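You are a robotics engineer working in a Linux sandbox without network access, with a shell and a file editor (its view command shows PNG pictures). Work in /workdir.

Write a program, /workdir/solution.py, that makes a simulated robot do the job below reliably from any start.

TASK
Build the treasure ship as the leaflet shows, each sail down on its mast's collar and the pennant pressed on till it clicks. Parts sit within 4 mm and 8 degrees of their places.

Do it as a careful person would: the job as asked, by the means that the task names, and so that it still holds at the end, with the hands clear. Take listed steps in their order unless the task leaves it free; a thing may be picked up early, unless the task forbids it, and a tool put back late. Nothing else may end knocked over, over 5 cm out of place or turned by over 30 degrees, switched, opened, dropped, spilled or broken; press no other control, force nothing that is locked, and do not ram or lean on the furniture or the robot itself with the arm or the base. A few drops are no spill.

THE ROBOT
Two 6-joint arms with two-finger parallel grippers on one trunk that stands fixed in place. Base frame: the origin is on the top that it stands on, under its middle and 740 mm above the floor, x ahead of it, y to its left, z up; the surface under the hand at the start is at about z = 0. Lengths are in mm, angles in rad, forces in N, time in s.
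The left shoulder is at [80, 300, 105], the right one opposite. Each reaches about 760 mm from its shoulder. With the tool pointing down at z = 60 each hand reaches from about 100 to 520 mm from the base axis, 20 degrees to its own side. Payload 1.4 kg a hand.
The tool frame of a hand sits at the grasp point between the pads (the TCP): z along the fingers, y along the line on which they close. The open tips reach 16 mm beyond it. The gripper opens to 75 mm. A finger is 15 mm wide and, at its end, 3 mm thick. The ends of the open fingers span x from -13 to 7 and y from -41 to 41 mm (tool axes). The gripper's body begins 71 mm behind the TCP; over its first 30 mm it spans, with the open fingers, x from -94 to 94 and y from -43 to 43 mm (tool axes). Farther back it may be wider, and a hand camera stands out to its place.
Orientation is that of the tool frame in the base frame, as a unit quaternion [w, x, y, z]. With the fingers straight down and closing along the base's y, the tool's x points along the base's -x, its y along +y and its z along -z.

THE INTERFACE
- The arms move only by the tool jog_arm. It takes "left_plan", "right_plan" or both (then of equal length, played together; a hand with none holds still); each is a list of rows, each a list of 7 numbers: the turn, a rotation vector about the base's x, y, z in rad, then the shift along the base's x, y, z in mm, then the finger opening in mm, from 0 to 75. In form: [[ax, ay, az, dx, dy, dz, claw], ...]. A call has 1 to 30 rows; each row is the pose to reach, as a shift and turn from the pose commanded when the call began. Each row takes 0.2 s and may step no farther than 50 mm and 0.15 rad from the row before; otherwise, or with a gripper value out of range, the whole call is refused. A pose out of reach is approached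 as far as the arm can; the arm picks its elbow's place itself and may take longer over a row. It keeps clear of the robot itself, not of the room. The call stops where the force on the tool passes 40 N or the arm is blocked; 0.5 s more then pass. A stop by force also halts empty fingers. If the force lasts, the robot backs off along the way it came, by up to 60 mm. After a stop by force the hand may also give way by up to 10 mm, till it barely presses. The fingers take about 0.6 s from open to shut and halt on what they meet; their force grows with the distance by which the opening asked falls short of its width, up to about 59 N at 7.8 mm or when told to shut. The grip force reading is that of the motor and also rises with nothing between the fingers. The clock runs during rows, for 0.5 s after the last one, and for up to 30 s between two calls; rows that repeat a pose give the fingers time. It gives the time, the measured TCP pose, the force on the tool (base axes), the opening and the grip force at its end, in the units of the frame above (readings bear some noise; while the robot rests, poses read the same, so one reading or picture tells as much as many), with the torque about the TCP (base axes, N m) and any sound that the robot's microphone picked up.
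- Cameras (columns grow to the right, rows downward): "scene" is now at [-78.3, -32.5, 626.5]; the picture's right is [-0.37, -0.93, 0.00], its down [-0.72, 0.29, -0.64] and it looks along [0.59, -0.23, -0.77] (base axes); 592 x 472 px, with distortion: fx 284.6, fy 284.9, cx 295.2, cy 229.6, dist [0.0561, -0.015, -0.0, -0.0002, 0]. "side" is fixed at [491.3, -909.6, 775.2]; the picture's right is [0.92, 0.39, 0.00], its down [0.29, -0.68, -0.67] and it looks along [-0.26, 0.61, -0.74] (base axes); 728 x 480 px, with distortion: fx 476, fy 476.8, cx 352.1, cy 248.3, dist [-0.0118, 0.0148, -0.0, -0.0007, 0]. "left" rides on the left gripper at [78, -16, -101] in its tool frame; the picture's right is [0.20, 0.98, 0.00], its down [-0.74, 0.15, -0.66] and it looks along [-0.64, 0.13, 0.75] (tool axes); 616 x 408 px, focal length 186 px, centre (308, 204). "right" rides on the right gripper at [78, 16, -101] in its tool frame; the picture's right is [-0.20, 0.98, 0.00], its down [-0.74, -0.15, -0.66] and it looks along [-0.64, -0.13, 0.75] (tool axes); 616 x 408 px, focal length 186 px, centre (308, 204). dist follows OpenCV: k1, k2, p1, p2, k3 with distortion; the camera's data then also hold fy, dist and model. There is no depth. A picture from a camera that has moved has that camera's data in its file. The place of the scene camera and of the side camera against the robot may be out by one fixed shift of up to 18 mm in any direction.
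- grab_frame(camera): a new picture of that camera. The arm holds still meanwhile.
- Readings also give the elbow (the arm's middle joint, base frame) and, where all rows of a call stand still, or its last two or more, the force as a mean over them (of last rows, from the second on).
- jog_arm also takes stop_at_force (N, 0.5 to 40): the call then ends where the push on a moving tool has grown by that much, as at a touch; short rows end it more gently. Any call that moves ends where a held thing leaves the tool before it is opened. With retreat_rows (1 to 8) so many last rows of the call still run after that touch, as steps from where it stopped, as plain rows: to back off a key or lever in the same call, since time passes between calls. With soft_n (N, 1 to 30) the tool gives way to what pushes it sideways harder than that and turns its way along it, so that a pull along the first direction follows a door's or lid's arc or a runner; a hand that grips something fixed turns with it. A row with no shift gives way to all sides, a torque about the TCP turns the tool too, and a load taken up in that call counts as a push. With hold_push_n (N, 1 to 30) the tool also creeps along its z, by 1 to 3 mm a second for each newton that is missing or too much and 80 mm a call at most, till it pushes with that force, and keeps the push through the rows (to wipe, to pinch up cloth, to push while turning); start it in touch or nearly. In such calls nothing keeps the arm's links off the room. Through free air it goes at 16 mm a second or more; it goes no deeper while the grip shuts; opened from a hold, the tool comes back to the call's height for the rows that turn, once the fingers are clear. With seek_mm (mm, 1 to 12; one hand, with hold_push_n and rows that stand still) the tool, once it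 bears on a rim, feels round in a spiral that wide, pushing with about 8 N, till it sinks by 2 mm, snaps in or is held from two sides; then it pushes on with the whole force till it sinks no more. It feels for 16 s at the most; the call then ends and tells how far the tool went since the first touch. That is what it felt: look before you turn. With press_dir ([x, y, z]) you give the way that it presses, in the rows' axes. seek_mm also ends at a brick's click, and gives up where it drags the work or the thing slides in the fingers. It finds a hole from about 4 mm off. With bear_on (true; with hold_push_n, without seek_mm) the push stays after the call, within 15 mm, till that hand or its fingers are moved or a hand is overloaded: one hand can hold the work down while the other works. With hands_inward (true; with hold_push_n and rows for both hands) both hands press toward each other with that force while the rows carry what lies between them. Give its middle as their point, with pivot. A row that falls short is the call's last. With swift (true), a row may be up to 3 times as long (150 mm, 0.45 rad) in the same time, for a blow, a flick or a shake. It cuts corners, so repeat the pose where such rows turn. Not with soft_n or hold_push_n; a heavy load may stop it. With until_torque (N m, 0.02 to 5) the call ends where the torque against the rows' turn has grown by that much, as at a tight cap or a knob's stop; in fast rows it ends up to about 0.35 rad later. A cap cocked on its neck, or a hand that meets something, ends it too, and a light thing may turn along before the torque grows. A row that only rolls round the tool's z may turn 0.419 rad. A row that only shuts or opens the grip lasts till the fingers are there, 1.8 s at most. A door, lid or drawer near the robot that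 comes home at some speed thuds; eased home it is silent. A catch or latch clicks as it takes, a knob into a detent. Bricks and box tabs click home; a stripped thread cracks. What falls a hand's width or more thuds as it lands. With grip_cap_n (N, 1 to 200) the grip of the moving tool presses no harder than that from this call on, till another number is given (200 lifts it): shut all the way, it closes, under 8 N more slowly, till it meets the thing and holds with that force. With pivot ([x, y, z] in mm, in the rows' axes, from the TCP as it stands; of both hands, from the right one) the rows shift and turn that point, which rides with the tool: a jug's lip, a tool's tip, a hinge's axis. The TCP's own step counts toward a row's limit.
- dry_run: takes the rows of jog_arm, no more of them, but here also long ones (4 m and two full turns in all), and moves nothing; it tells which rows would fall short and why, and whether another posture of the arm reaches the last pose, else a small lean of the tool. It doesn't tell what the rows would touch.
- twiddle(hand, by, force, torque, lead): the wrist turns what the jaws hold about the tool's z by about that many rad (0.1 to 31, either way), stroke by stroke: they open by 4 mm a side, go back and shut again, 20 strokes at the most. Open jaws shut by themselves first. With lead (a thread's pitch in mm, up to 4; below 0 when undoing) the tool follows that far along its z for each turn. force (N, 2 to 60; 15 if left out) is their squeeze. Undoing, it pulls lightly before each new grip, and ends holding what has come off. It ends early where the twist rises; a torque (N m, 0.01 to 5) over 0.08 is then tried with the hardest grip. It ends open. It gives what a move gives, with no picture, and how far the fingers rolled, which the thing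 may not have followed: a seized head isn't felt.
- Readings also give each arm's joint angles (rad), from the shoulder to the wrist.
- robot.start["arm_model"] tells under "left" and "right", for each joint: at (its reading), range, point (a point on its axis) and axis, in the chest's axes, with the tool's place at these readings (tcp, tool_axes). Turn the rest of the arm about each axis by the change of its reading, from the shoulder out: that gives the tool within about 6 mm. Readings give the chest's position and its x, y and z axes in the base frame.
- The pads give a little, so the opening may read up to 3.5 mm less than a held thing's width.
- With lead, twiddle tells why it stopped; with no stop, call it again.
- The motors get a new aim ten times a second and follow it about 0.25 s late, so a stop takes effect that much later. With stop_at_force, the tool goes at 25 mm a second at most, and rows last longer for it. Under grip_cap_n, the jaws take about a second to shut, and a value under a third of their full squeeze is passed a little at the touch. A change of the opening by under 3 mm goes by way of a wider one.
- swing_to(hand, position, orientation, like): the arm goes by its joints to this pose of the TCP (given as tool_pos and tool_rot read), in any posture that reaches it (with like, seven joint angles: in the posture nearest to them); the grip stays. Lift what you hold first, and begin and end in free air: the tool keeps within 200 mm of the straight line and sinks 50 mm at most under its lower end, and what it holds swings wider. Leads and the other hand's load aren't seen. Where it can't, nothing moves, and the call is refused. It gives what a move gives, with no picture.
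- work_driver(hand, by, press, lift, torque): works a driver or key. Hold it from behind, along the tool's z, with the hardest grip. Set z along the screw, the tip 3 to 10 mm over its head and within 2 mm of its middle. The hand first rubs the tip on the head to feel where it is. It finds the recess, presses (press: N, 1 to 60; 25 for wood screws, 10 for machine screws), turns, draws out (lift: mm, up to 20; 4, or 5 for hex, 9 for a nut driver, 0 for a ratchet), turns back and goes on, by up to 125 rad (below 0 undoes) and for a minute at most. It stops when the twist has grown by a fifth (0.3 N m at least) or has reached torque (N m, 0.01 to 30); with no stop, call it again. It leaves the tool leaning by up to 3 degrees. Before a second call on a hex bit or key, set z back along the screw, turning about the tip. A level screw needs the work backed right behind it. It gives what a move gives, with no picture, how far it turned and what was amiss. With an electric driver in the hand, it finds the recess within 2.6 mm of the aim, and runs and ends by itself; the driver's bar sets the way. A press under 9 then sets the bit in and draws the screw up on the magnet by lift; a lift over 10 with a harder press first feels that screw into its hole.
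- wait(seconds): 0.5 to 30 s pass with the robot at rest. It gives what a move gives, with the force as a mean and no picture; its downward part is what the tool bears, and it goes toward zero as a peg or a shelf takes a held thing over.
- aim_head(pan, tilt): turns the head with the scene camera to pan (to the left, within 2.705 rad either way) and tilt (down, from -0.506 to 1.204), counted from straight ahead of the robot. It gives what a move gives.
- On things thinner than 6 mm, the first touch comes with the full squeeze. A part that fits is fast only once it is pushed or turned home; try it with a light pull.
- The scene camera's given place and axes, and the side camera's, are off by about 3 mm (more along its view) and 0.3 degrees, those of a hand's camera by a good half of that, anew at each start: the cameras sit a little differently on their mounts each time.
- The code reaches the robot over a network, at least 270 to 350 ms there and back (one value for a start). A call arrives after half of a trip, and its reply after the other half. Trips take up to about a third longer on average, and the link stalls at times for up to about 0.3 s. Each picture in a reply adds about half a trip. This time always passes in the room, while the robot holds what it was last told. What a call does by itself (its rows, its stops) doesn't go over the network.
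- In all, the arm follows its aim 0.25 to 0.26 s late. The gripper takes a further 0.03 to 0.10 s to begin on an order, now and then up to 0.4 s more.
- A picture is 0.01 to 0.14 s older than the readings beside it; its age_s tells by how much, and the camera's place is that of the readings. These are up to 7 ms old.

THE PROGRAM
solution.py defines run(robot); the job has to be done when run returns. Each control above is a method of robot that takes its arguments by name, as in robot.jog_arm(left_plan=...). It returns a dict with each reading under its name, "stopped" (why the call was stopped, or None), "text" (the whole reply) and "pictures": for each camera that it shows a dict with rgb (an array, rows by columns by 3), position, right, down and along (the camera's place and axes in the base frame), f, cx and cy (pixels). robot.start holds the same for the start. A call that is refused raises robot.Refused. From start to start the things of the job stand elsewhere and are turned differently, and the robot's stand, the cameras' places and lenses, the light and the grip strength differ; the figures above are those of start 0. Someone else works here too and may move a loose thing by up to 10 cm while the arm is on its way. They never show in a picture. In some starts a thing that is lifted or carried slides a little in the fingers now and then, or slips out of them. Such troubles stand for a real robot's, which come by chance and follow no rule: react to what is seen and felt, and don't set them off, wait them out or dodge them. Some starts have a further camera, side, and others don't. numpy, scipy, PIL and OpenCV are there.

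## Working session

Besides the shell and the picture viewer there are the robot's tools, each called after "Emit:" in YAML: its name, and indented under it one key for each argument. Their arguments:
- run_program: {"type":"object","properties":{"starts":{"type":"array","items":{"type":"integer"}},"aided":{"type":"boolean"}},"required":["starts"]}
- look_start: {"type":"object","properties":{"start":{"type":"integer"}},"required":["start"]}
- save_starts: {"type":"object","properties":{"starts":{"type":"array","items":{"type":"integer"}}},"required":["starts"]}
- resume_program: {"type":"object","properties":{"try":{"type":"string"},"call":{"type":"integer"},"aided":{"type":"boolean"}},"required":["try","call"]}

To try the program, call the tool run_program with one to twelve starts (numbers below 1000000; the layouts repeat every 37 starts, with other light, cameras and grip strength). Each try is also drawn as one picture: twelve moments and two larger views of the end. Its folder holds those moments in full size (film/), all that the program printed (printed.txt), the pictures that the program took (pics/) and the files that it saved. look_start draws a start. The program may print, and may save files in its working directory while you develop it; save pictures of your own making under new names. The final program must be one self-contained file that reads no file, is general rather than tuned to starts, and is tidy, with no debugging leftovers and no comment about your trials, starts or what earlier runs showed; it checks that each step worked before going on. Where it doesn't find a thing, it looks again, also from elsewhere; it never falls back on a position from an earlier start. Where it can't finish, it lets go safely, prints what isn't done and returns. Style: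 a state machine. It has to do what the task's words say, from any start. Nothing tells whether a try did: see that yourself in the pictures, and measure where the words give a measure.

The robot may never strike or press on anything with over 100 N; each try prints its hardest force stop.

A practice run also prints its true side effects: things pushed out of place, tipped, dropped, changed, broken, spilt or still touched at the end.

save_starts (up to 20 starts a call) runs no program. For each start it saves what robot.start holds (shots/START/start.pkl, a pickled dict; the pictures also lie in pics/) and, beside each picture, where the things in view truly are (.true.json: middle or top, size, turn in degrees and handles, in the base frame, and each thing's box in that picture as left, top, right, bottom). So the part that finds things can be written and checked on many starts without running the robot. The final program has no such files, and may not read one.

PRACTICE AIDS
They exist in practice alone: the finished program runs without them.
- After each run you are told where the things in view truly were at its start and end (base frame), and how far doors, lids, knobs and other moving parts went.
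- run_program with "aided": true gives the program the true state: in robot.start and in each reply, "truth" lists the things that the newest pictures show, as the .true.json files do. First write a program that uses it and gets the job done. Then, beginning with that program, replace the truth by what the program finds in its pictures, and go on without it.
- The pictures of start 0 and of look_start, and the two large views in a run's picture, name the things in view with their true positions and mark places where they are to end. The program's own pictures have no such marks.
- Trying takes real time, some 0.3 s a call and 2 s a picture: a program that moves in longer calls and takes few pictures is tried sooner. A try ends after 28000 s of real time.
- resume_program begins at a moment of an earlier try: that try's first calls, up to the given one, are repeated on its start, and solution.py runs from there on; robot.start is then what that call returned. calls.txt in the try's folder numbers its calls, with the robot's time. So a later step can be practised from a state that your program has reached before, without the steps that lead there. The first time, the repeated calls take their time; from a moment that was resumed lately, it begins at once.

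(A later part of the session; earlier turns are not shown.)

Emit:
run_program:
  starts: [218,156,158,159,161,162,163,164,166,169,176,177]

```text
start 218: the program ran to its end; ended at 1525 s after 646 calls; force stops 0; side effects: none; picture: runs/029_start218/film.png
truly, at the start (base frame, mm): ship hull middle [220.0, 75.0, 29.0], turned -33.0 degrees; short mast middle [410.0, -115.0, 81.0], turned -90.0 degrees; small sail middle [77.0, -145.0, 37.0], turned 79.0 degrees; tall mast middle [410.0, -185.0, 108.0], turned -90.0 degrees; large sail middle [331.0, -148.0, 58.0], turned -90.0 degrees; short mast middle [410.0, -255.0, 81.0], turned -90.0 degrees; small sail middle [282.0, -140.0, 45.0], turned 85.0 degrees; ship cabin middle [260.0, 515.0, 22.0], turned -11.0 degrees; cabin roof middle [272.0, 255.0, 13.0], turned -108.0 degrees; treasure chest middle [324.0, 428.0, 23.0], turned -79.0 degrees; barrel middle [167.0, 375.0, 15.0], turned 36.0 degrees; barrel middle [467.0, 246.0, 15.0], turned -27.0 degrees; rudder middle [403.0, 492.0, 36.0], turned -88.0 degrees; masthead pennant middle [506.0, -200.0, 13.0], turned 76.0 degrees; ship rigging tray middle [325.0, -185.0, 13.0], turned -90.0 degrees; ship cargo tray middle [335.0, 432.0, 12.0], turned -88.0 degrees
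truly, at the end (base frame, mm): ship hull middle [220.0, 75.0, 29.0], turned -33.0 degrees; short mast middle [130.0, 134.0, 89.0], turned -12.0 degrees; small sail middle [286.0, 38.0, 119.0], turned -36.0 degrees; tall mast middle [236.0, 65.0, 116.0], turned -29.0 degrees; large sail middle [213.0, 82.0, 149.0], turned -33.0 degrees; short mast middle [299.0, 26.0, 89.0], turned -44.0 degrees; small sail middle [117.0, 145.0, 119.0], turned -34.0 degrees; ship cabin middle [162.0, 112.0, 54.0], turned 147.0 degrees; cabin roof middle [162.0, 112.0, 74.0], turned 147.0 degrees; treasure chest middle [209.0, 82.0, 45.0], turned -32.0 degrees; barrel middle [255.0, 29.0, 45.0], turned -176.0 degrees; barrel middle [276.0, 63.0, 45.0], turned 121.0 degrees; rudder middle [101.0, 151.0, 34.0], turned -33.0 degrees; masthead pennant middle [223.0, 74.0, 219.0], turned -32.0 degrees; ship rigging tray middle [325.0, -185.0, 13.0], turned -90.0 degrees; ship cargo tray middle [336.0, 432.0, 12.0], turned -88.0 degrees
fit: the roof doesn't go in
The ship is built.

start 156: the program ran to its end; ended at 1437 s after 580 calls; force stops 0; side effects: none; picture: runs/029_start156/film.png
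truly, at the start (base frame, mm): ship hull middle [381.0, -78.0, 29.0], turned -96.0 degrees; short mast middle [425.0, -298.0, 81.0], turned -88.0 degrees; small sail middle [330.0, -560.0, 37.0], turned 30.0 degrees; tall mast middle [428.0, -369.0, 108.0], turned -88.0 degrees; large sail middle [348.0, -334.0, 58.0], turned -88.0 degrees; short mast middle [430.0, -439.0, 81.0], turned -88.0 degrees; small sail middle [169.0, -195.0, 37.0], turned 17.0 degrees; ship cabin middle [162.0, 65.0, 14.0], turned -91.0 degrees; cabin roof middle [491.0, 228.0, 16.0], turned 148.0 degrees; treasure chest middle [244.0, -44.0, 15.0], turned 169.0 degrees; barrel middle [181.0, 136.0, 15.0], turned -180.0 degrees; barrel middle [254.0, 246.0, 23.0], turned 124.0 degrees; rudder middle [284.0, 298.0, 36.0], turned 1.0 degrees; masthead pennant middle [480.0, -404.0, 13.0], turned -75.0 degrees; ship cargo tray middle [344.0, 230.0, 12.0], turned 1.0 degrees; ship rigging tray middle [343.0, -372.0, 13.0], turned -88.0 degrees
truly, at the end (base frame, mm): ship hull middle [381.0, -78.0, 29.0], turned -96.0 degrees; short mast middle [392.0, 29.0, 89.0], turned -51.0 degrees; small sail middle [396.0, 46.0, 119.0], turned -95.0 degrees; tall mast middle [379.0, -96.0, 116.0], turned -34.0 degrees; large sail middle [383.0, -68.0, 149.0], turned -95.0 degrees; short mast middle [373.0, -170.0, 89.0], turned -51.0 degrees; small sail middle [376.0, -152.0, 119.0], turned -94.0 degrees; ship cabin middle [387.0, -9.0, 54.0], turned -95.0 degrees; cabin roof middle [387.0, -9.0, 74.0], turned 85.0 degrees; treasure chest middle [382.0, -64.0, 45.0], turned -96.0 degrees; barrel middle [396.0, -133.0, 45.0], turned 129.0 degrees; barrel middle [356.0, -130.0, 45.0], turned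 42.0 degrees; rudder middle [394.0, 63.0, 34.0], turned -96.0 degrees; masthead pennant middle [381.0, -81.0, 219.0], turned -95.0 degrees; ship cargo tray middle [344.0, 230.0, 12.0], turned 1.0 degrees; ship rigging tray middle [343.0, -371.0, 13.0], turned -88.0 degrees
fetch: the cabin isn't seen where it should be
The ship is built.

start 158: the program ran to its end; ended at 1287 s after 519 calls; force stops 0; side effects: none; picture: runs/029_start158/film.png
truly, at the start (base frame, mm): ship hull middle [326.0, 48.0, 29.0], turned 122.0 degrees; short mast middle [410.0, -165.0, 81.0], turned -90.0 degrees; small sail middle [162.0, -279.0, 37.0], turned -105.0 degrees; tall mast middle [410.0, -235.0, 108.0], turned -90.0 degrees; large sail middle [331.0, -198.0, 58.0], turned -90.0 degrees; short mast middle [410.0, -305.0, 81.0], turned -90.0 degrees; small sail middle [257.0, -270.0, 45.0], turned 113.0 degrees; ship cabin middle [528.0, 512.0, 14.0], turned 110.0 degrees; cabin roof middle [162.0, 124.0, 13.0], turned -93.0 degrees; treasure chest middle [275.0, 437.0, 23.0], turned 120.0 degrees; barrel middle [321.0, 227.0, 15.0], turned -93.0 degrees; barrel middle [472.0, 336.0, 15.0], turned 80.0 degrees; rudder middle [395.0, 433.0, 36.0], turned -90.0 degrees; masthead pennant middle [461.0, -140.0, 13.0], turned -73.0 degrees; ship rigging tray middle [325.0, -235.0, 13.0], turned -90.0 degrees; ship cargo tray middle [325.0, 375.0, 12.0], turned -90.0 degrees
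truly, at the end (base frame, mm): ship hull middle [326.0, 48.0, 29.0], turned 122.0 degrees; short mast middle [277.0, 126.0, 89.0], turned -73.0 degrees; small sail middle [389.0, -60.0, 119.0], turned 120.0 degrees; tall mast middle [316.0, 63.0, 116.0], turned -44.0 degrees; large sail middle [330.0, 38.0, 149.0], turned 124.0 degrees; short mast middle [382.0, -43.0, 89.0], turned -98.0 degrees; small sail middle [284.0, 110.0, 118.0], turned 122.0 degrees; ship cabin middle [362.0, -10.0, 54.0], turned 122.0 degrees; cabin roof middle [362.0, -10.0, 74.0], turned -58.0 degrees; treasure chest middle [334.0, 36.0, 45.0], turned 122.0 degrees; barrel middle [281.0, 83.0, 45.0], turned 59.0 degrees; barrel middle [314.0, 105.0, 45.0], turned 111.0 degrees; rudder middle [401.0, -72.0, 34.0], turned 122.0 degrees; masthead pennant middle [322.0, 49.0, 219.0], turned 122.0 degrees; ship rigging tray middle [325.0, -235.0, 13.0], turned -90.0 degrees; ship cargo tray middle [325.0, 375.0, 12.0], turned -90.0 degrees
The ship is built.

start 159: the program ran to its end; ended at 1363 s after 562 calls; force stops 0; side effects: none; picture: runs/029_start159/film.png
truly, at the start (base frame, mm): ship hull middle [335.0, 25.0, 29.0], turned -85.0 degrees; short mast middle [394.0, -205.0, 81.0], turned -92.0 degrees; small sail middle [190.0, 8.0, 37.0], turned -126.0 degrees; tall mast middle [391.0, -275.0, 108.0], turned -92.0 degrees; large sail middle [314.0, -235.0, 58.0], turned -92.0 degrees; short mast middle [389.0, -345.0, 81.0], turned -92.0 degrees; small sail middle [511.0, -476.0, 37.0], turned 88.0 degrees; ship cabin middle [227.0, 117.0, 14.0], turned -168.0 degrees; cabin roof middle [539.0, 346.0, 13.0], turned 22.0 degrees; treasure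 chest middle [220.0, 447.0, 23.0], turned 100.0 degrees; barrel middle [429.0, 173.0, 15.0], turned -49.0 degrees; barrel middle [313.0, 251.0, 23.0], turned -66.0 degrees; rudder middle [376.0, 401.0, 36.0], turned -92.0 degrees; masthead pennant middle [329.0, -442.0, 13.0], turned 24.0 degrees; ship cargo tray middle [304.0, 346.0, 12.0], turned -92.0 degrees; ship rigging tray middle [306.0, -272.0, 13.0], turned -92.0 degrees
truly, at the end (base frame, mm): ship hull middle [335.0, 25.0, 29.0], turned -85.0 degrees; short mast middle [326.0, 132.0, 89.0], turned -70.0 degrees; small sail middle [326.0, 150.0, 118.0], turned -84.0 degrees; tall mast middle [337.0, 7.0, 116.0], turned -58.0 degrees; large sail middle [337.0, 35.0, 149.0], turned -87.0 degrees; short mast middle [345.0, -67.0, 89.0], turned -40.0 degrees; small sail middle [345.0, -49.0, 119.0], turned -85.0 degrees; ship cabin middle [329.0, 93.0, 54.0], turned 95.0 degrees; cabin roof middle [329.0, 93.0, 74.0], turned 95.0 degrees; treasure chest middle [334.0, 39.0, 45.0], turned -85.0 degrees; barrel middle [320.0, -31.0, 45.0], turned 31.0 degrees; barrel middle [360.0, -27.0, 45.0], turned -61.0 degrees; rudder middle [322.0, 166.0, 34.0], turned -85.0 degrees; masthead pennant middle [337.0, 22.0, 219.0], turned -85.0 degrees; ship cargo tray middle [304.0, 346.0, 12.0], turned -92.0 degrees; ship rigging tray middle [306.0, -272.0, 13.0], turned -92.0 degrees
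The ship is built.

start 161: the program ran to its end; ended at 2278 s after 1529 calls; force stops 0; side effects: none; picture: runs/029_start161/film.png
truly, at the start (base frame, mm): ship hull middle [232.0, 23.0, 29.0], turned -117.0 degrees; short mast middle [425.0, -198.0, 81.0], turned -89.0 degrees; small sail middle [315.0, -468.0, 37.0], turned 77.0 degrees; tall mast middle [427.0, -268.0, 108.0], turned -89.0 degrees; large sail middle [347.0, -232.0, 58.0], turned -89.0 degrees; short mast middle [428.0, -338.0, 81.0], turned -89.0 degrees; small sail middle [57.0, -111.0, 37.0], turned 26.0 degrees; ship cabin middle [388.0, -51.0, 14.0], turned 129.0 degrees; cabin roof middle [157.0, 404.0, 13.0], turned -178.0 degrees; treasure chest middle [388.0, 51.0, 15.0], turned 51.0 degrees; barrel middle [63.0, 177.0, 15.0], turned -159.0 degrees; barrel middle [305.0, 265.0, 23.0], turned -127.0 degrees; rudder middle [395.0, 383.0, 36.0], turned -90.0 degrees; masthead pennant middle [307.0, -195.0, 21.0], turned -114.0 degrees; ship rigging tray middle [342.0, -269.0, 13.0], turned -89.0 degrees; ship cargo tray middle [325.0, 325.0, 12.0], turned -90.0 degrees
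truly, at the end (base frame, mm): ship hull middle [232.0, 23.0, 29.0], turned -117.0 degrees; short mast middle [282.0, 118.0, 89.0], turned -69.0 degrees; small sail middle [199.0, -44.0, 118.0], turned -115.0 degrees; tall mast middle [224.0, 6.0, 116.0], turned -26.0 degrees; large sail middle [237.0, 31.0, 149.0], turned -115.0 degrees; short mast middle [190.0, -59.0, 89.0], turned -42.0 degrees; small sail middle [292.0, 132.0, 119.0], turned -118.0 degrees; ship cabin middle [263.0, 84.0, 54.0], turned 63.0 degrees; cabin roof middle [263.0, 85.0, 74.0], turned 63.0 degrees; treasure chest middle [238.0, 35.0, 45.0], turned -117.0 degrees; barrel middle [63.0, 177.0, 15.0], turned -159.0 degrees; barrel middle [225.0, -35.0, 45.0], turned 11.0 degrees; rudder middle [297.0, 149.0, 34.0], turned -117.0 degrees; masthead pennant middle [231.0, 19.0, 219.0], turned -118.0 degrees; ship cargo tray middle [325.0, 325.0, 12.0], turned -90.0 degrees; ship rigging tray middle [341.0, -269.0, 13.0], turned -89.0 degrees
fetch: the right arm fell short
fetch: the right arm fell short
fetch: the right arm fell short
fetch: the right arm fell short
fetch: the right arm fell short
fetch: the right arm fell short
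fetch: the left arm fell short
fetch: the left arm fell short
Not done: starboard barrel

start 162: the program ran to its end; ended at 1260 s after 528 calls; force stops 0; side effects: none; picture: runs/029_start162/film.png
truly, at the start (base frame, mm): ship hull middle [323.0, 6.0, 29.0], turned -84.0 degrees; short mast middle [410.0, -215.0, 81.0], turned -90.0 degrees; small sail middle [214.0, 45.0, 37.0], turned 0.0 degrees; tall mast middle [410.0, -285.0, 108.0], turned -90.0 degrees; large sail middle [331.0, -248.0, 58.0], turned -90.0 degrees; short mast middle [410.0, -355.0, 81.0], turned -90.0 degrees; small sail middle [200.0, -74.0, 37.0], turned 114.0 degrees; ship cabin middle [450.0, 8.0, 14.0], turned 36.0 degrees; cabin roof middle [127.0, 124.0, 13.0], turned 151.0 degrees; treasure chest middle [245.0, 362.0, 23.0], turned -43.0 degrees; barrel middle [536.0, 500.0, 15.0], turned 175.0 degrees; barrel middle [438.0, 344.0, 23.0], turned 43.0 degrees; rudder middle [404.0, 368.0, 36.0], turned -89.0 degrees; masthead pennant middle [403.0, -493.0, 13.0], turned -169.0 degrees; ship rigging tray middle [325.0, -285.0, 13.0], turned -90.0 degrees; ship cargo tray middle [335.0, 308.0, 12.0], turned -89.0 degrees
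truly, at the end (base frame, mm): ship hull middle [323.0, 6.0, 29.0], turned -84.0 degrees; short mast middle [313.0, 113.0, 89.0], turned -39.0 degrees; small sail middle [312.0, 131.0, 118.0], turned -81.0 degrees; tall mast middle [327.0, -11.0, 116.0], turned -39.0 degrees; large sail middle [326.0, 17.0, 149.0], turned -84.0 degrees; short mast middle [334.0, -85.0, 89.0], turned -39.0 degrees; small sail middle [332.0, -68.0, 118.0], turned -80.0 degrees; ship cabin middle [316.0, 74.0, 54.0], turned 96.0 degrees; cabin roof middle [316.0, 74.0, 74.0], turned -84.0 degrees; treasure chest middle [322.0, 20.0, 45.0], turned -84.0 degrees; barrel middle [309.0, -50.0, 45.0], turned 135.0 degrees; barrel middle [349.0, -45.0, 45.0], turned 4.0 degrees; rudder middle [308.0, 147.0, 34.0], turned -84.0 degrees; masthead pennant middle [327.0, 5.0, 219.0], turned -84.0 degrees; ship rigging tray middle [325.0, -285.0, 13.0], turned -90.0 degrees; ship cargo tray middle [335.0, 308.0, 12.0], turned -89.0 degrees
The ship is built.

start 163: the program ran to its end; ended at 1406 s after 583 calls; force stops 0; side effects: none; picture: runs/029_start163/film.png
truly, at the start (base frame, mm): ship hull middle [236.0, 57.0, 29.0], turned 170.0 degrees; short mast middle [410.0, -115.0, 81.0], turned -90.0 degrees; small sail middle [430.0, -3.0, 37.0], turned -105.0 degrees; tall mast middle [410.0, -185.0, 108.0], turned -90.0 degrees; large sail middle [331.0, -148.0, 58.0], turned -90.0 degrees; short mast middle [410.0, -255.0, 81.0], turned -90.0 degrees; small sail middle [50.0, -167.0, 37.0], turned -20.0 degrees; ship cabin middle [337.0, 203.0, 14.0], turned 112.0 degrees; cabin roof middle [218.0, 203.0, 13.0], turned -91.0 degrees; treasure chest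 middle [131.0, 493.0, 15.0], turned 56.0 degrees; barrel middle [429.0, 422.0, 23.0], turned -36.0 degrees; barrel middle [410.0, 253.0, 15.0], turned 71.0 degrees; rudder middle [393.0, 466.0, 36.0], turned -90.0 degrees; masthead pennant middle [146.0, -204.0, 13.0], turned -45.0 degrees; ship rigging tray middle [325.0, -185.0, 13.0], turned -90.0 degrees; ship cargo tray middle [323.0, 409.0, 12.0], turned -90.0 degrees
truly, at the end (base frame, mm): ship hull middle [236.0, 57.0, 29.0], turned 170.0 degrees; short mast middle [144.0, 73.0, 89.0], turned -38.0 degrees; small sail middle [358.0, 32.0, 119.0], turned 169.0 degrees; tall mast middle [218.0, 61.0, 116.0], turned -40.0 degrees; large sail middle [245.0, 56.0, 149.0], turned 172.0 degrees; short mast middle [341.0, 37.0, 89.0], turned -49.0 degrees; small sail middle [161.0, 68.0, 119.0], turned 169.0 degrees; ship cabin middle [304.0, 45.0, 54.0], turned -11.0 degrees; cabin roof middle [304.0, 45.0, 74.0], turned 169.0 degrees; treasure chest middle [250.0, 54.0, 45.0], turned -10.0 degrees; barrel middle [186.0, 86.0, 45.0], turned 46.0 degrees; barrel middle [179.0, 47.0, 45.0], turned 120.0 degrees; rudder middle [375.0, 31.0, 34.0], turned 170.0 degrees; masthead pennant middle [232.0, 58.0, 219.0], turned 166.0 degrees; ship rigging tray middle [325.0, -185.0, 13.0], turned -90.0 degrees; ship cargo tray middle [323.0, 409.0, 12.0], turned -90.0 degrees
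The ship is built.

start 164: the program ran to its end; ended at 1549 s after 607 calls; force stops 0; side effects: none; picture: runs/029_start164/film.png
truly, at the start (base frame, mm): ship hull middle [299.0, -116.0, 29.0], turned 158.0 degrees; short mast middle [403.0, -290.0, 81.0], turned -92.0 degrees; small sail middle [558.0, -376.0, 37.0], turned 178.0 degrees; tall mast middle [401.0, -360.0, 108.0], turned -92.0 degrees; large sail middle [323.0, -320.0, 58.0], turned -92.0 degrees; short mast middle [398.0, -430.0, 81.0], turned -92.0 degrees; small sail middle [282.0, -384.0, 45.0], turned 101.0 degrees; ship cabin middle [286.0, 153.0, 22.0], turned 74.0 degrees; cabin roof middle [357.0, 53.0, 13.0], turned 19.0 degrees; treasure chest middle [250.0, 263.0, 23.0], turned -141.0 degrees; barrel middle [425.0, 13.0, 15.0], turned -48.0 degrees; barrel middle [432.0, 396.0, 15.0], turned -73.0 degrees; rudder middle [395.0, 283.0, 36.0], turned -90.0 degrees; masthead pennant middle [353.0, -523.0, 13.0], turned 165.0 degrees; ship cargo tray middle [325.0, 225.0, 12.0], turned -90.0 degrees; ship rigging tray middle [316.0, -357.0, 13.0], turned -92.0 degrees
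truly, at the end (base frame, mm): ship hull middle [299.0, -116.0, 29.0], turned 158.0 degrees; short mast middle [213.0, -81.0, 89.0], turned -27.0 degrees; small sail middle [415.0, -164.0, 119.0], turned 162.0 degrees; tall mast middle [282.0, -109.0, 116.0], turned -47.0 degrees; large sail middle [308.0, -121.0, 149.0], turned 158.0 degrees; short mast middle [399.0, -157.0, 89.0], turned -39.0 degrees; small sail middle [228.0, -90.0, 119.0], turned 155.0 degrees; ship cabin middle [363.0, -142.0, 54.0], turned -22.0 degrees; cabin roof middle [363.0, -142.0, 74.0], turned -21.0 degrees; treasure chest middle [312.0, -121.0, 45.0], turned 158.0 degrees; barrel middle [257.0, -77.0, 45.0], turned -115.0 degrees; barrel middle [241.0, -114.0, 45.0], turned -110.0 degrees; rudder middle [430.0, -169.0, 34.0], turned 158.0 degrees; masthead pennant middle [296.0, -115.0, 219.0], turned 159.0 degrees; ship cargo tray middle [325.0, 225.0, 12.0], turned -90.0 degrees; ship rigging tray middle [316.0, -357.0, 13.0], turned -92.0 degrees
The ship is built.

start 166: the program ran to its end; ended at 1387 s after 584 calls; force stops 0; side effects: none; picture: runs/029_start166/film.png
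truly, at the start (base frame, mm): ship hull middle [319.0, -105.0, 29.0], turned 152.0 degrees; short mast middle [366.0, -292.0, 81.0], turned -75.0 degrees; small sail middle [208.0, -242.0, 37.0], turned 170.0 degrees; tall mast middle [383.0, -360.0, 108.0], turned -75.0 degrees; large sail middle [298.0, -344.0, 58.0], turned -75.0 degrees; short mast middle [401.0, -428.0, 81.0], turned -75.0 degrees; small sail middle [217.0, -435.0, 45.0], turned -110.0 degrees; ship cabin middle [357.0, 382.0, 14.0], turned -84.0 degrees; cabin roof middle [150.0, 88.0, 13.0], turned -140.0 degrees; treasure chest middle [294.0, 242.0, 23.0], turned -79.0 degrees; barrel middle [282.0, 42.0, 15.0], turned -149.0 degrees; barrel middle [410.0, 39.0, 15.0], turned -130.0 degrees; rudder middle [402.0, 284.0, 36.0], turned -89.0 degrees; masthead pennant middle [545.0, -313.0, 13.0], turned 92.0 degrees; ship cargo tray middle [333.0, 225.0, 12.0], turned -89.0 degrees; ship rigging tray middle [301.0, -381.0, 13.0], turned -75.0 degrees
truly, at the end (base frame, mm): ship hull middle [319.0, -105.0, 29.0], turned 152.0 degrees; short mast middle [415.0, -156.0, 89.0], turned -43.0 degrees; small sail middle [252.0, -72.0, 119.0], turned 154.0 degrees; tall mast middle [303.0, -97.0, 116.0], turned -24.0 degrees; large sail middle [327.0, -112.0, 149.0], turned 152.0 degrees; short mast middle [237.0, -63.0, 89.0], turned 17.0 degrees; small sail middle [430.0, -164.0, 118.0], turned 156.0 degrees; ship cabin middle [381.0, -137.0, 54.0], turned 152.0 degrees; cabin roof middle [381.0, -137.0, 74.0], turned 152.0 degrees; treasure chest middle [332.0, -111.0, 45.0], turned -28.0 degrees; barrel middle [263.0, -98.0, 45.0], turned -162.0 degrees; barrel middle [281.0, -62.0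, 45.0], turned 172.0 degrees; rudder middle [445.0, -171.0, 34.0], turned 152.0 degrees; masthead pennant middle [316.0, -104.0, 219.0], turned 157.0 degrees; ship cargo tray middle [333.0, 225.0, 12.0], turned -89.0 degrees; ship rigging tray middle [301.0, -381.0, 13.0], turned -75.0 degrees
The ship is built.

start 169: the program ran to its end; ended at 1391 s after 557 calls; force stops 0; side effects: none; picture: runs/029_start169/film.png
truly, at the start (base frame, mm): ship hull middle [354.0, 19.0, 29.0], turned -85.0 degrees; short mast middle [398.0, -211.0, 81.0], turned -89.0 degrees; small sail middle [539.0, -275.0, 37.0], turned -63.0 degrees; tall mast middle [399.0, -281.0, 108.0], turned -89.0 degrees; large sail middle [320.0, -245.0, 58.0], turned -89.0 degrees; short mast middle [400.0, -351.0, 81.0], turned -89.0 degrees; small sail middle [562.0, -397.0, 37.0], turned -105.0 degrees; ship cabin middle [307.0, 424.0, 22.0], turned 85.0 degrees; cabin roof middle [157.0, 136.0, 13.0], turned -81.0 degrees; treasure chest middle [241.0, -58.0, 15.0], turned 101.0 degrees; barrel middle [221.0, -7.0, 15.0], turned 88.0 degrees; barrel middle [235.0, 434.0, 23.0], turned 34.0 degrees; rudder middle [378.0, 410.0, 36.0], turned -90.0 degrees; masthead pennant middle [197.0, -262.0, 21.0], turned 68.0 degrees; ship rigging tray middle [314.0, -282.0, 13.0], turned -89.0 degrees; ship cargo tray middle [308.0, 353.0, 12.0], turned -90.0 degrees
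truly, at the end (base frame, mm): ship hull middle [354.0, 19.0, 29.0], turned -85.0 degrees; short mast middle [346.0, 126.0, 89.0], turned -40.0 degrees; small sail middle [348.0, 143.0, 118.0], turned -87.0 degrees; tall mast middle [357.0, 1.0, 116.0], turned -40.0 degrees; large sail middle [357.0, 30.0, 149.0], turned -86.0 degrees; short mast middle [363.0, -74.0, 89.0], turned -40.0 degrees; small sail middle [364.0, -56.0, 119.0], turned -86.0 degrees; ship cabin middle [348.0, 87.0, 54.0], turned 94.0 degrees; cabin roof middle [349.0, 87.0, 74.0], turned -86.0 degrees; treasure chest middle [353.0, 33.0, 45.0], turned 95.0 degrees; barrel middle [379.0, -33.0, 45.0], turned 123.0 degrees; barrel middle [339.0, -37.0, 45.0], turned -79.0 degrees; rudder middle [342.0, 160.0, 34.0], turned -85.0 degrees; masthead pennant middle [357.0, 18.0, 219.0], turned -84.0 degrees; ship cargo tray middle [308.0, 353.0, 12.0], turned -90.0 degrees; ship rigging tray middle [314.0, -282.0, 13.0], turned -89.0 degrees
fetch: the barrel isn't seen where it should be
The ship is built.

start 176: the program ran to its end; ended at 1316 s after 558 calls; force stops 0; side effects: none; picture: runs/029_start176/film.png
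truly, at the start (base frame, mm): ship hull middle [213.0, -59.0, 29.0], turned -146.0 degrees; short mast middle [410.0, -265.0, 81.0], turned -90.0 degrees; small sail middle [408.0, -168.0, 37.0], turned -28.0 degrees; tall mast middle [414.0, -334.0, 108.0], turned -90.0 degrees; large sail middle [331.0, -298.0, 58.0], turned -90.0 degrees; short mast middle [410.0, -405.0, 81.0], turned -90.0 degrees; small sail middle [306.0, -513.0, 37.0], turned -37.0 degrees; ship cabin middle [133.0, 219.0, 14.0], turned 160.0 degrees; cabin roof middle [180.0, 108.0, 13.0], turned 106.0 degrees; treasure chest middle [400.0, -88.0, 15.0], turned 84.0 degrees; barrel middle [379.0, 5.0, 15.0], turned -177.0 degrees; barrel middle [341.0, 320.0, 23.0], turned 151.0 degrees; rudder middle [395.0, 333.0, 36.0], turned -90.0 degrees; masthead pennant middle [127.0, -232.0, 13.0], turned 90.0 degrees; ship rigging tray middle [325.0, -335.0, 13.0], turned -90.0 degrees; ship cargo tray middle [325.0, 275.0, 12.0], turned -90.0 degrees
truly, at the end (base frame, mm): ship hull middle [213.0, -59.0, 29.0], turned -146.0 degrees; short mast middle [137.0, -111.0, 89.0], turned -42.0 degrees; small sail middle [317.0, 10.0, 119.0], turned -146.0 degrees; tall mast middle [198.0, -70.0, 116.0], turned -27.0 degrees; large sail middle [222.0, -54.0, 149.0], turned -144.0 degrees; short mast middle [302.0, 1.0, 89.0], turned 1.0 degrees; small sail middle [152.0, -102.0, 118.0], turned -143.0 degrees; ship cabin middle [270.0, -20.0, 54.0], turned -146.0 degrees; cabin roof middle [270.0, -19.0, 74.0], turned 34.0 degrees; treasure chest middle [225.0, -51.0, 45.0], turned 35.0 degrees; barrel middle [180.0, -105.0, 45.0], turned -157.0 degrees; barrel middle [157.0, -73.0, 45.0],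 turned 95.0 degrees; rudder middle [330.0, 21.0, 34.0], turned -146.0 degrees; masthead pennant middle [211.0, -62.0, 219.0], turned -146.0 degrees; ship cargo tray middle [325.0, 275.0, 12.0], turned -90.0 degrees; ship rigging tray middle [325.0, -335.0, 13.0], turned -90.0 degrees
The ship is built.

start 177: the program ran to its end; ended at 1477 s after 645 calls; force stops 0; side effects: none; picture: runs/029_start177/film.png
truly, at the start (base frame, mm): ship hull middle [286.0, -258.0, 29.0], turned 178.0 degrees; short mast middle [410.0, -415.0, 81.0], turned -90.0 degrees; small sail middle [134.0, -460.0, 37.0], turned -146.0 degrees; tall mast middle [410.0, -485.0, 108.0], turned -90.0 degrees; large sail middle [331.0, -448.0, 58.0], turned -90.0 degrees; short mast middle [410.0, -555.0, 81.0], turned -90.0 degrees; small sail middle [460.0, -621.0, 37.0], turned 64.0 degrees; ship cabin middle [188.0, -19.0, 14.0], turned 93.0 degrees; cabin roof middle [142.0, -131.0, 13.0], turned 148.0 degrees; treasure chest middle [94.0, 59.0, 15.0], turned 125.0 degrees; barrel middle [338.0, 37.0, 23.0], turned 6.0 degrees; barrel middle [361.0, -127.0, 15.0], turned -136.0 degrees; rudder middle [410.0, 189.0, 36.0], turned -87.0 degrees; masthead pennant middle [205.0, -646.0, 13.0], turned 166.0 degrees; ship cargo tray middle [343.0, 128.0, 12.0], turned -87.0 degrees; ship rigging tray middle [325.0, -485.0, 13.0], turned -90.0 degrees
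truly, at the end (base frame, mm): ship hull middle [286.0, -259.0, 29.0], turned 178.0 degrees; short mast middle [394.0, -262.0, 89.0], turned -22.0 degrees; small sail middle [411.0, -263.0, 119.0], turned -178.0 degrees; tall mast middle [269.0, -258.0, 116.0], turned -43.0 degrees; large sail middle [297.0, -258.0, 149.0], turned -179.0 degrees; short mast middle [193.0, -256.0, 89.0], turned -148.0 degrees; small sail middle [211.0, -258.0, 119.0], turned 179.0 degrees; ship cabin middle [355.0, -261.0, 54.0], turned -1.0 degrees; cabin roof middle [356.0, -261.0, 74.0], turned -1.0 degrees; treasure chest middle [301.0, -259.0, 45.0], turned -2.0 degrees; barrel middle [233.0, -237.0, 45.0], turned 140.0 degrees; barrel middle [232.0, -277.0, 45.0], turned 41.0 degrees; rudder middle [428.0, -263.0, 34.0], turned 178.0 degrees; masthead pennant middle [284.0, -258.0, 219.0], turned 175.0 degrees; ship rigging tray middle [324.0, -485.0, 13.0], turned -90.0 degrees; ship cargo tray middle [343.0, 128.0, 12.0], turned -87.0 degrees
fetch: the rudder isn't seen where it should be
The ship is built.
```

```bash
cd /workdir && cp -r src old/src_029 && cp solution.py old/solution_029.py && awk '{print $4}' runs/029_start161/calls.txt | uniq -c | awk '$2=="dry_run"{printf "%s ",$1}'; echo; for d in runs/02[1-8]_start13 runs/02[1-8]_start50 runs/02[1-8]_start87 runs/02[1-8]_start124; do [ -d $d ] && echo $d && grep -E "move barrel|SETBACK" $d/log.txt | cut -c1-160 | head -5; done; grep -h "would fall" runs/02[78]_*/log.txt | sed -E 's/.*\(row [0-9]+: ([^;(]*).*/\1/' | sort | uniq -c
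```

```text
3 3 3 6 3 3 3 5 1 3 3 3 7 1 3 3 3 7 3 6 4 7 4 4 5 3 3 3 7 3 6 4 7 4 4 10 3 2 4 3 1 9 1 1 3 3 3 7 3 6 4 7 4 4 10 3 2 4 3 10 1 1 2 3 1 4 12 10 12 3 2 1 7 3 3 2 2 3 1 3 2 5 1 1 1 3 3 1 3 9 6 1 3 3 3 3 7 3 6 4 7 4 4 12 3 2 4 3 10 1 1 3 2 1 4 12 6 16 5 11 1 2 2 3 1 3 1 7 1 3 4 4 8 8 3 5 3 3 3 7 3 6 4 7 4 4 10 3 2 4 3 10 1 1 2 4 3 1 12 10 12 4 9 4 2 2 2 3 1 3 1 6 1 1 4 2 4 9 4 1 1 1 
runs/023_start87
runs/024_start87
67/274 ===== move barrel left cost 4.0 w 20 at [-1.5  0.  32. ] [ 0.  0. -1.] pitch [0, 0] from [305. 265.   8.] LAST [227. -35.  30.] 33
158/406 ===== move barrel left cost 10.7 w 20 at [-9.9  0.  31.5] [ 0.5  0.  -0.9] pitch [30, 30] from [ 64. 176.   0.] LAST [191. -17.  30.] -132
     17 joint 4 at its end 
      2 joint 4, 6 at its end 
      4 joint 6 at its end 
      2 the arm would meet the other arm
    182 the arm would meet the robot's body
```

View /workdir/runs/029_start161/film.png

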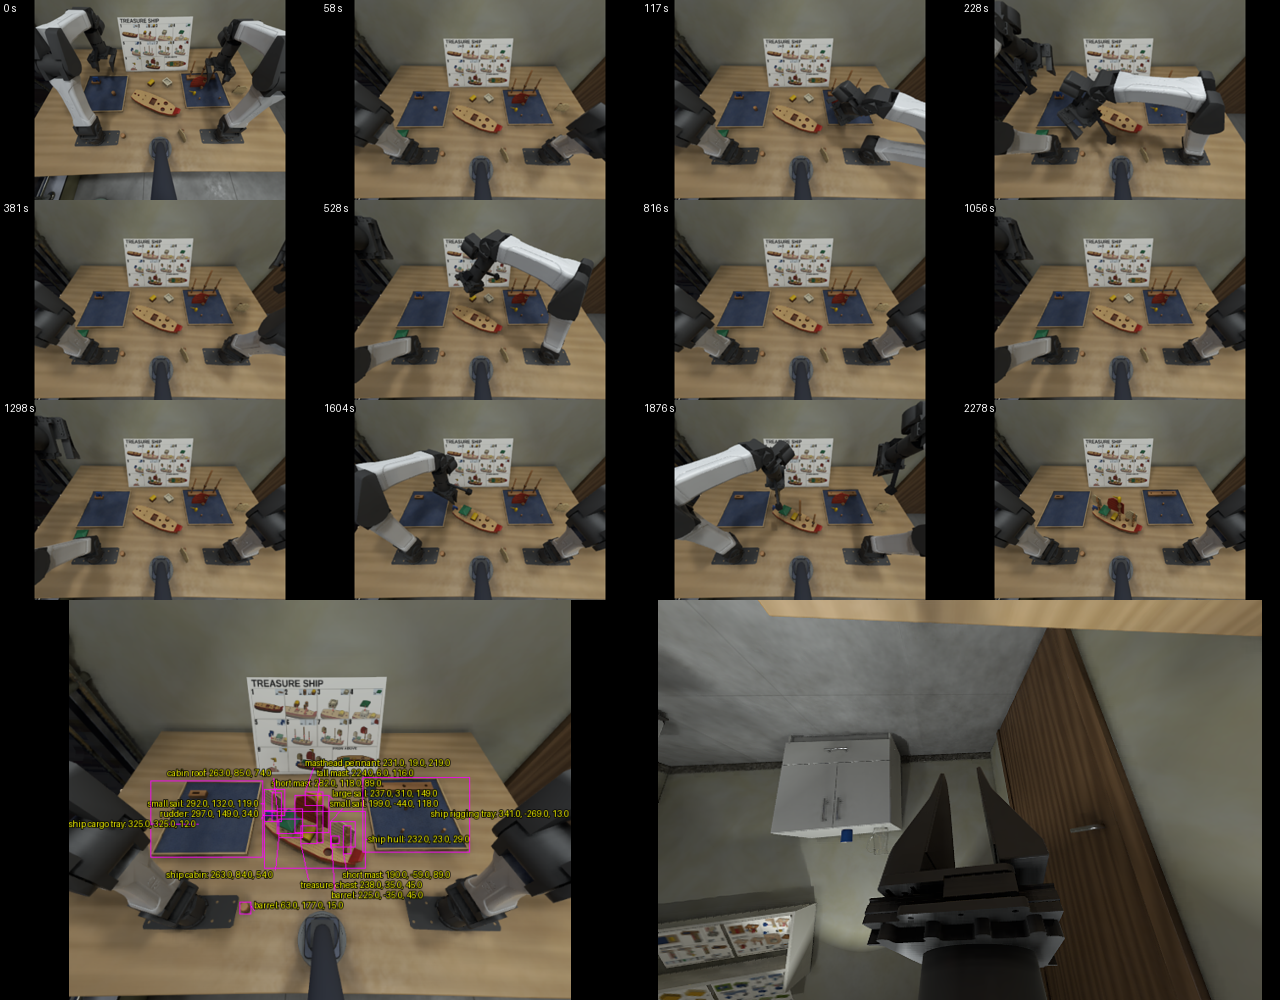

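```bash
cd /workdir && head -c 2500 tmp/guard2.py; echo ------; head -c 1800 tmp/dry2.py; echo -----; ls -d runs/025* runs/026* runs/022* runs/023* | tr '\n' ' '; cat src/20_arm.py | sed -n 1,123p | grep -n -A22 "def hand_balls"; grep -n "^FINGER\|^LINK_BALLS\|^TOOL\|^SHOULDER\|def arm_base" -A1 src/20_arm.py | cut -c1-170
```

```text
import sys,os; here=os.getcwd(); sys.path.insert(0,'/workdir/tmp')
from st import *
import lib
os.chdir(here)
CASES=[(('021_41',700,'pennant'),('024_86',473,'pennant'),('024_81',285,'cabin')),(('024_81',90,'starboard barrel'),('021_65',70,'pennant'),('021_73',70,'roof'))]
def run(robot):
    out=open('guard.txt','w');reply=robot.start;spy=Spy(robot);cmd=None
    for run,n,name in CASES[here.endswith('2')]:
      for d in (0,6):
        job,rig=state(run,n);del rig.balks;rig.robot=spy;s=[s for s in STEPS if s.name==name][0]
        for t in rig.things: t.taken_from=[]
        for a in rig.arms.values():
            a.read(DEV.get('last',reply));a.aim=a.linkage.joints;a.command=forward(a.side,a.aim);a.opening=75
            if cmd: a.aim,a.command=cmd[a.side]
            else: rig.follow(a,[a.joints,RAISED+a.joints*(1,0,0,0,0,1)])
        th=[t for t in rig.things if t.kind is s.kind and t.parent is World][0];n0=DEV['n'];t=time.process_time()
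        if run=='021_65': rig.things=[t for t in rig.things if t is th or not t.kind.pinches]
        B=min((arm_base(x) for x in SIDES),key=lambda b:norm(b-th.middle));th.local=shift(d*unit((B-th.middle)*(1,1,0)))@th.local
        m=Planner(rig,th,s,seat_of(s,job.hull),[]).best()
        print(run,name,d,(th.pose[:2,3]-B[:2]).round(),'calls',DEV['n']-n0,'%.0fs'%(time.process_time()-t),*([m.arm.side,m.grasp[:3,3],m.grasp[:3,2],(apply(m.source,th.shape.middle)-th.middle)[:2],m.last,m.target[:2,3].round()] if m else []),file=out,flush=True)
        cmd={a.side:(a.aim,a.command) for a in rig.arms.values()}
------
import sys,re; sys.path.insert(0,'/workdir/dev')
from lib import *
out,qs=pickle.load(open('/workdir/runs/018_start4/dry.pkl','rb'))
rows=[]
for side,q,t in out:
    if 'row 1' in t or 'body' not in t: continue
    sh=float(re.search(r'short by ([\d.]+)',t).group(1))
    q=solve_joints(side,shift(0,0,sh)@forward(side,q))
    frames=link_frames(side,q); H=hand_balls(side,75); hand=carried(frames[-1],H); links=link_balls(frames)
    oth='right' if side=='left' else 'left'
    fo=link_frames(oth,qs[oth]); ob=np.vstack([link_balls(fo),carried(fo[-1],hand_balls(oth,75))])
    ua=np.vstack([carried(frames[0], SHOULDER_BALL),links[:5]])
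    own=carried(shift(arm_base(side)), FOOT_BALLS * (1, SIDES[side], 1, 1)); of=carried(shift(arm_base(oth)), FOOT_BALLS * (1, SIDES[oth], 1, 1))
    plates=[block(72, 200, 16, shift(arm_base(s))) for s in SIDES]
    g=dict(own=ball_gaps(hand,own),ua=ball_gaps(hand,ua),head=ball_gaps(hand,HEAD_BALLS),of=ball_gaps(hand,of),osh=ball_gaps(hand,carried(fo[0],SHOULDER_BALL)),lh=ball_gaps(links,np.vstack([HEAD_BALLS,of])),
      plate=np.min([s.distance(apply(inverse(p),hand[:,:3]))-hand[:,3] for s,p in plates],0))
    k=min(g,key=lambda k:g[k].min()); i=g[k].argmin()
    rows.append((k,round(g[k].min())))
for k in sorted(set(r[0] for r in rows)): print(k,sorted(r[1] for r in rows if r[0]==k))
-----
runs/022_start41 runs/023_start74 runs/023_start75 runs/023_start76 runs/023_start77 runs/023_start79 runs/023_start80 runs/023_start81 runs/023_start85 runs/023_start86 runs/023_start87 runs/023_start88 runs/023_start89 runs/025_start41 runs/026_start22 runs/026_start41 102:def hand_balls(side, opening):
103-    """Balls (x, y, z, radius) in the tool frame that cover the gripper and its camera."""
104-    x, z, r = FINGER_BALLS.T
105-    s = SIDES[side]
106-    fingers = [np.c_[x, sign * (opening / 2 + r), z, r] for sign in (1, -1)]
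107-    stalk = [(x, -s * (x + 44) * 0.14, -120, 8) for x in (0, 15, 30, 45, 60)]
108-    camera = [(86 + 2 * k * s, -18 * s + 10 * k, -112, 18) for k in (-1, 1)]
109-    return np.vstack(fingers + [PALM_BALLS, stalk, camera])
110-
111-
112-LINK_BALLS = {1: np.array([(0, 0, z, r) for z, r in ((70, 36), (125, 36), (180, 42), (230, 52), (264, 55))]),
113-              2: np.array([(x, 0, 60, r) for x, r in ((30, 52), (85, 36), (135, 34), (185, 34), (245, 44))]),
114-              3: np.array([(25, 0, 45, 38), (74, 0, 62, 40)])}
115-
116-
117-def carried(pose, balls):
118-    points = apply(pose, balls[:, :3])
119-    return np.concatenate([points, np.broadcast_to(balls[:, 3:], points.shape[:-1] + (1,))], -1)
120-
121-
122-def link_balls(frames):
123-    return np.concatenate([carried(frames[i], balls) for i, balls in LINK_BALLS.items()], -2)
9:SHOULDER, UPPER_ARM, FOREARM, WRIST = (20, 0, 105), 264.0, (245, 0, 60), 74.0
10-STRETCHED = math.atan2(FOREARM[2], FOREARM[0])
11:TOOL = shift(166.1, 0, -44.0) @ turn(1, math.pi / 2)
12-LINKS = (shift(*SHOULDER), shift(0, 0, UPPER_ARM) @ turn(1, -math.pi / 2), shift(*FOREARM),
--
17:def arm_base(side):
18-    return np.array([60.0, 300.0 * SIDES[side], 0.0])
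--
81:FINGER = np.array([(-53, -66.3, 3.5, 24.2), (-11.5, -28.6, 0.8, 7.4), (15, -6, 0.1, 2.7)])
82:FINGER_EDGE = 6.2
83-
--
97:FINGER_BALLS = np.array(list(finger_balls()) + [(-80, -57, 12)])
98-PALM_BALLS = np.array([(x, y, -76, 17) for x in (-80, -56, -31, -6) for y in (-30, 0, 30)]
--
112:LINK_BALLS = {1: np.array([(0, 0, z, r) for z, r in ((70, 36), (125, 36), (180, 42), (230, 52), (264, 55))]),
113-              2: np.array([(x, 0, 60, r) for x, r in ((30, 52), (85, 36), (135, 34), (185, 34), (245, 44))]),
```

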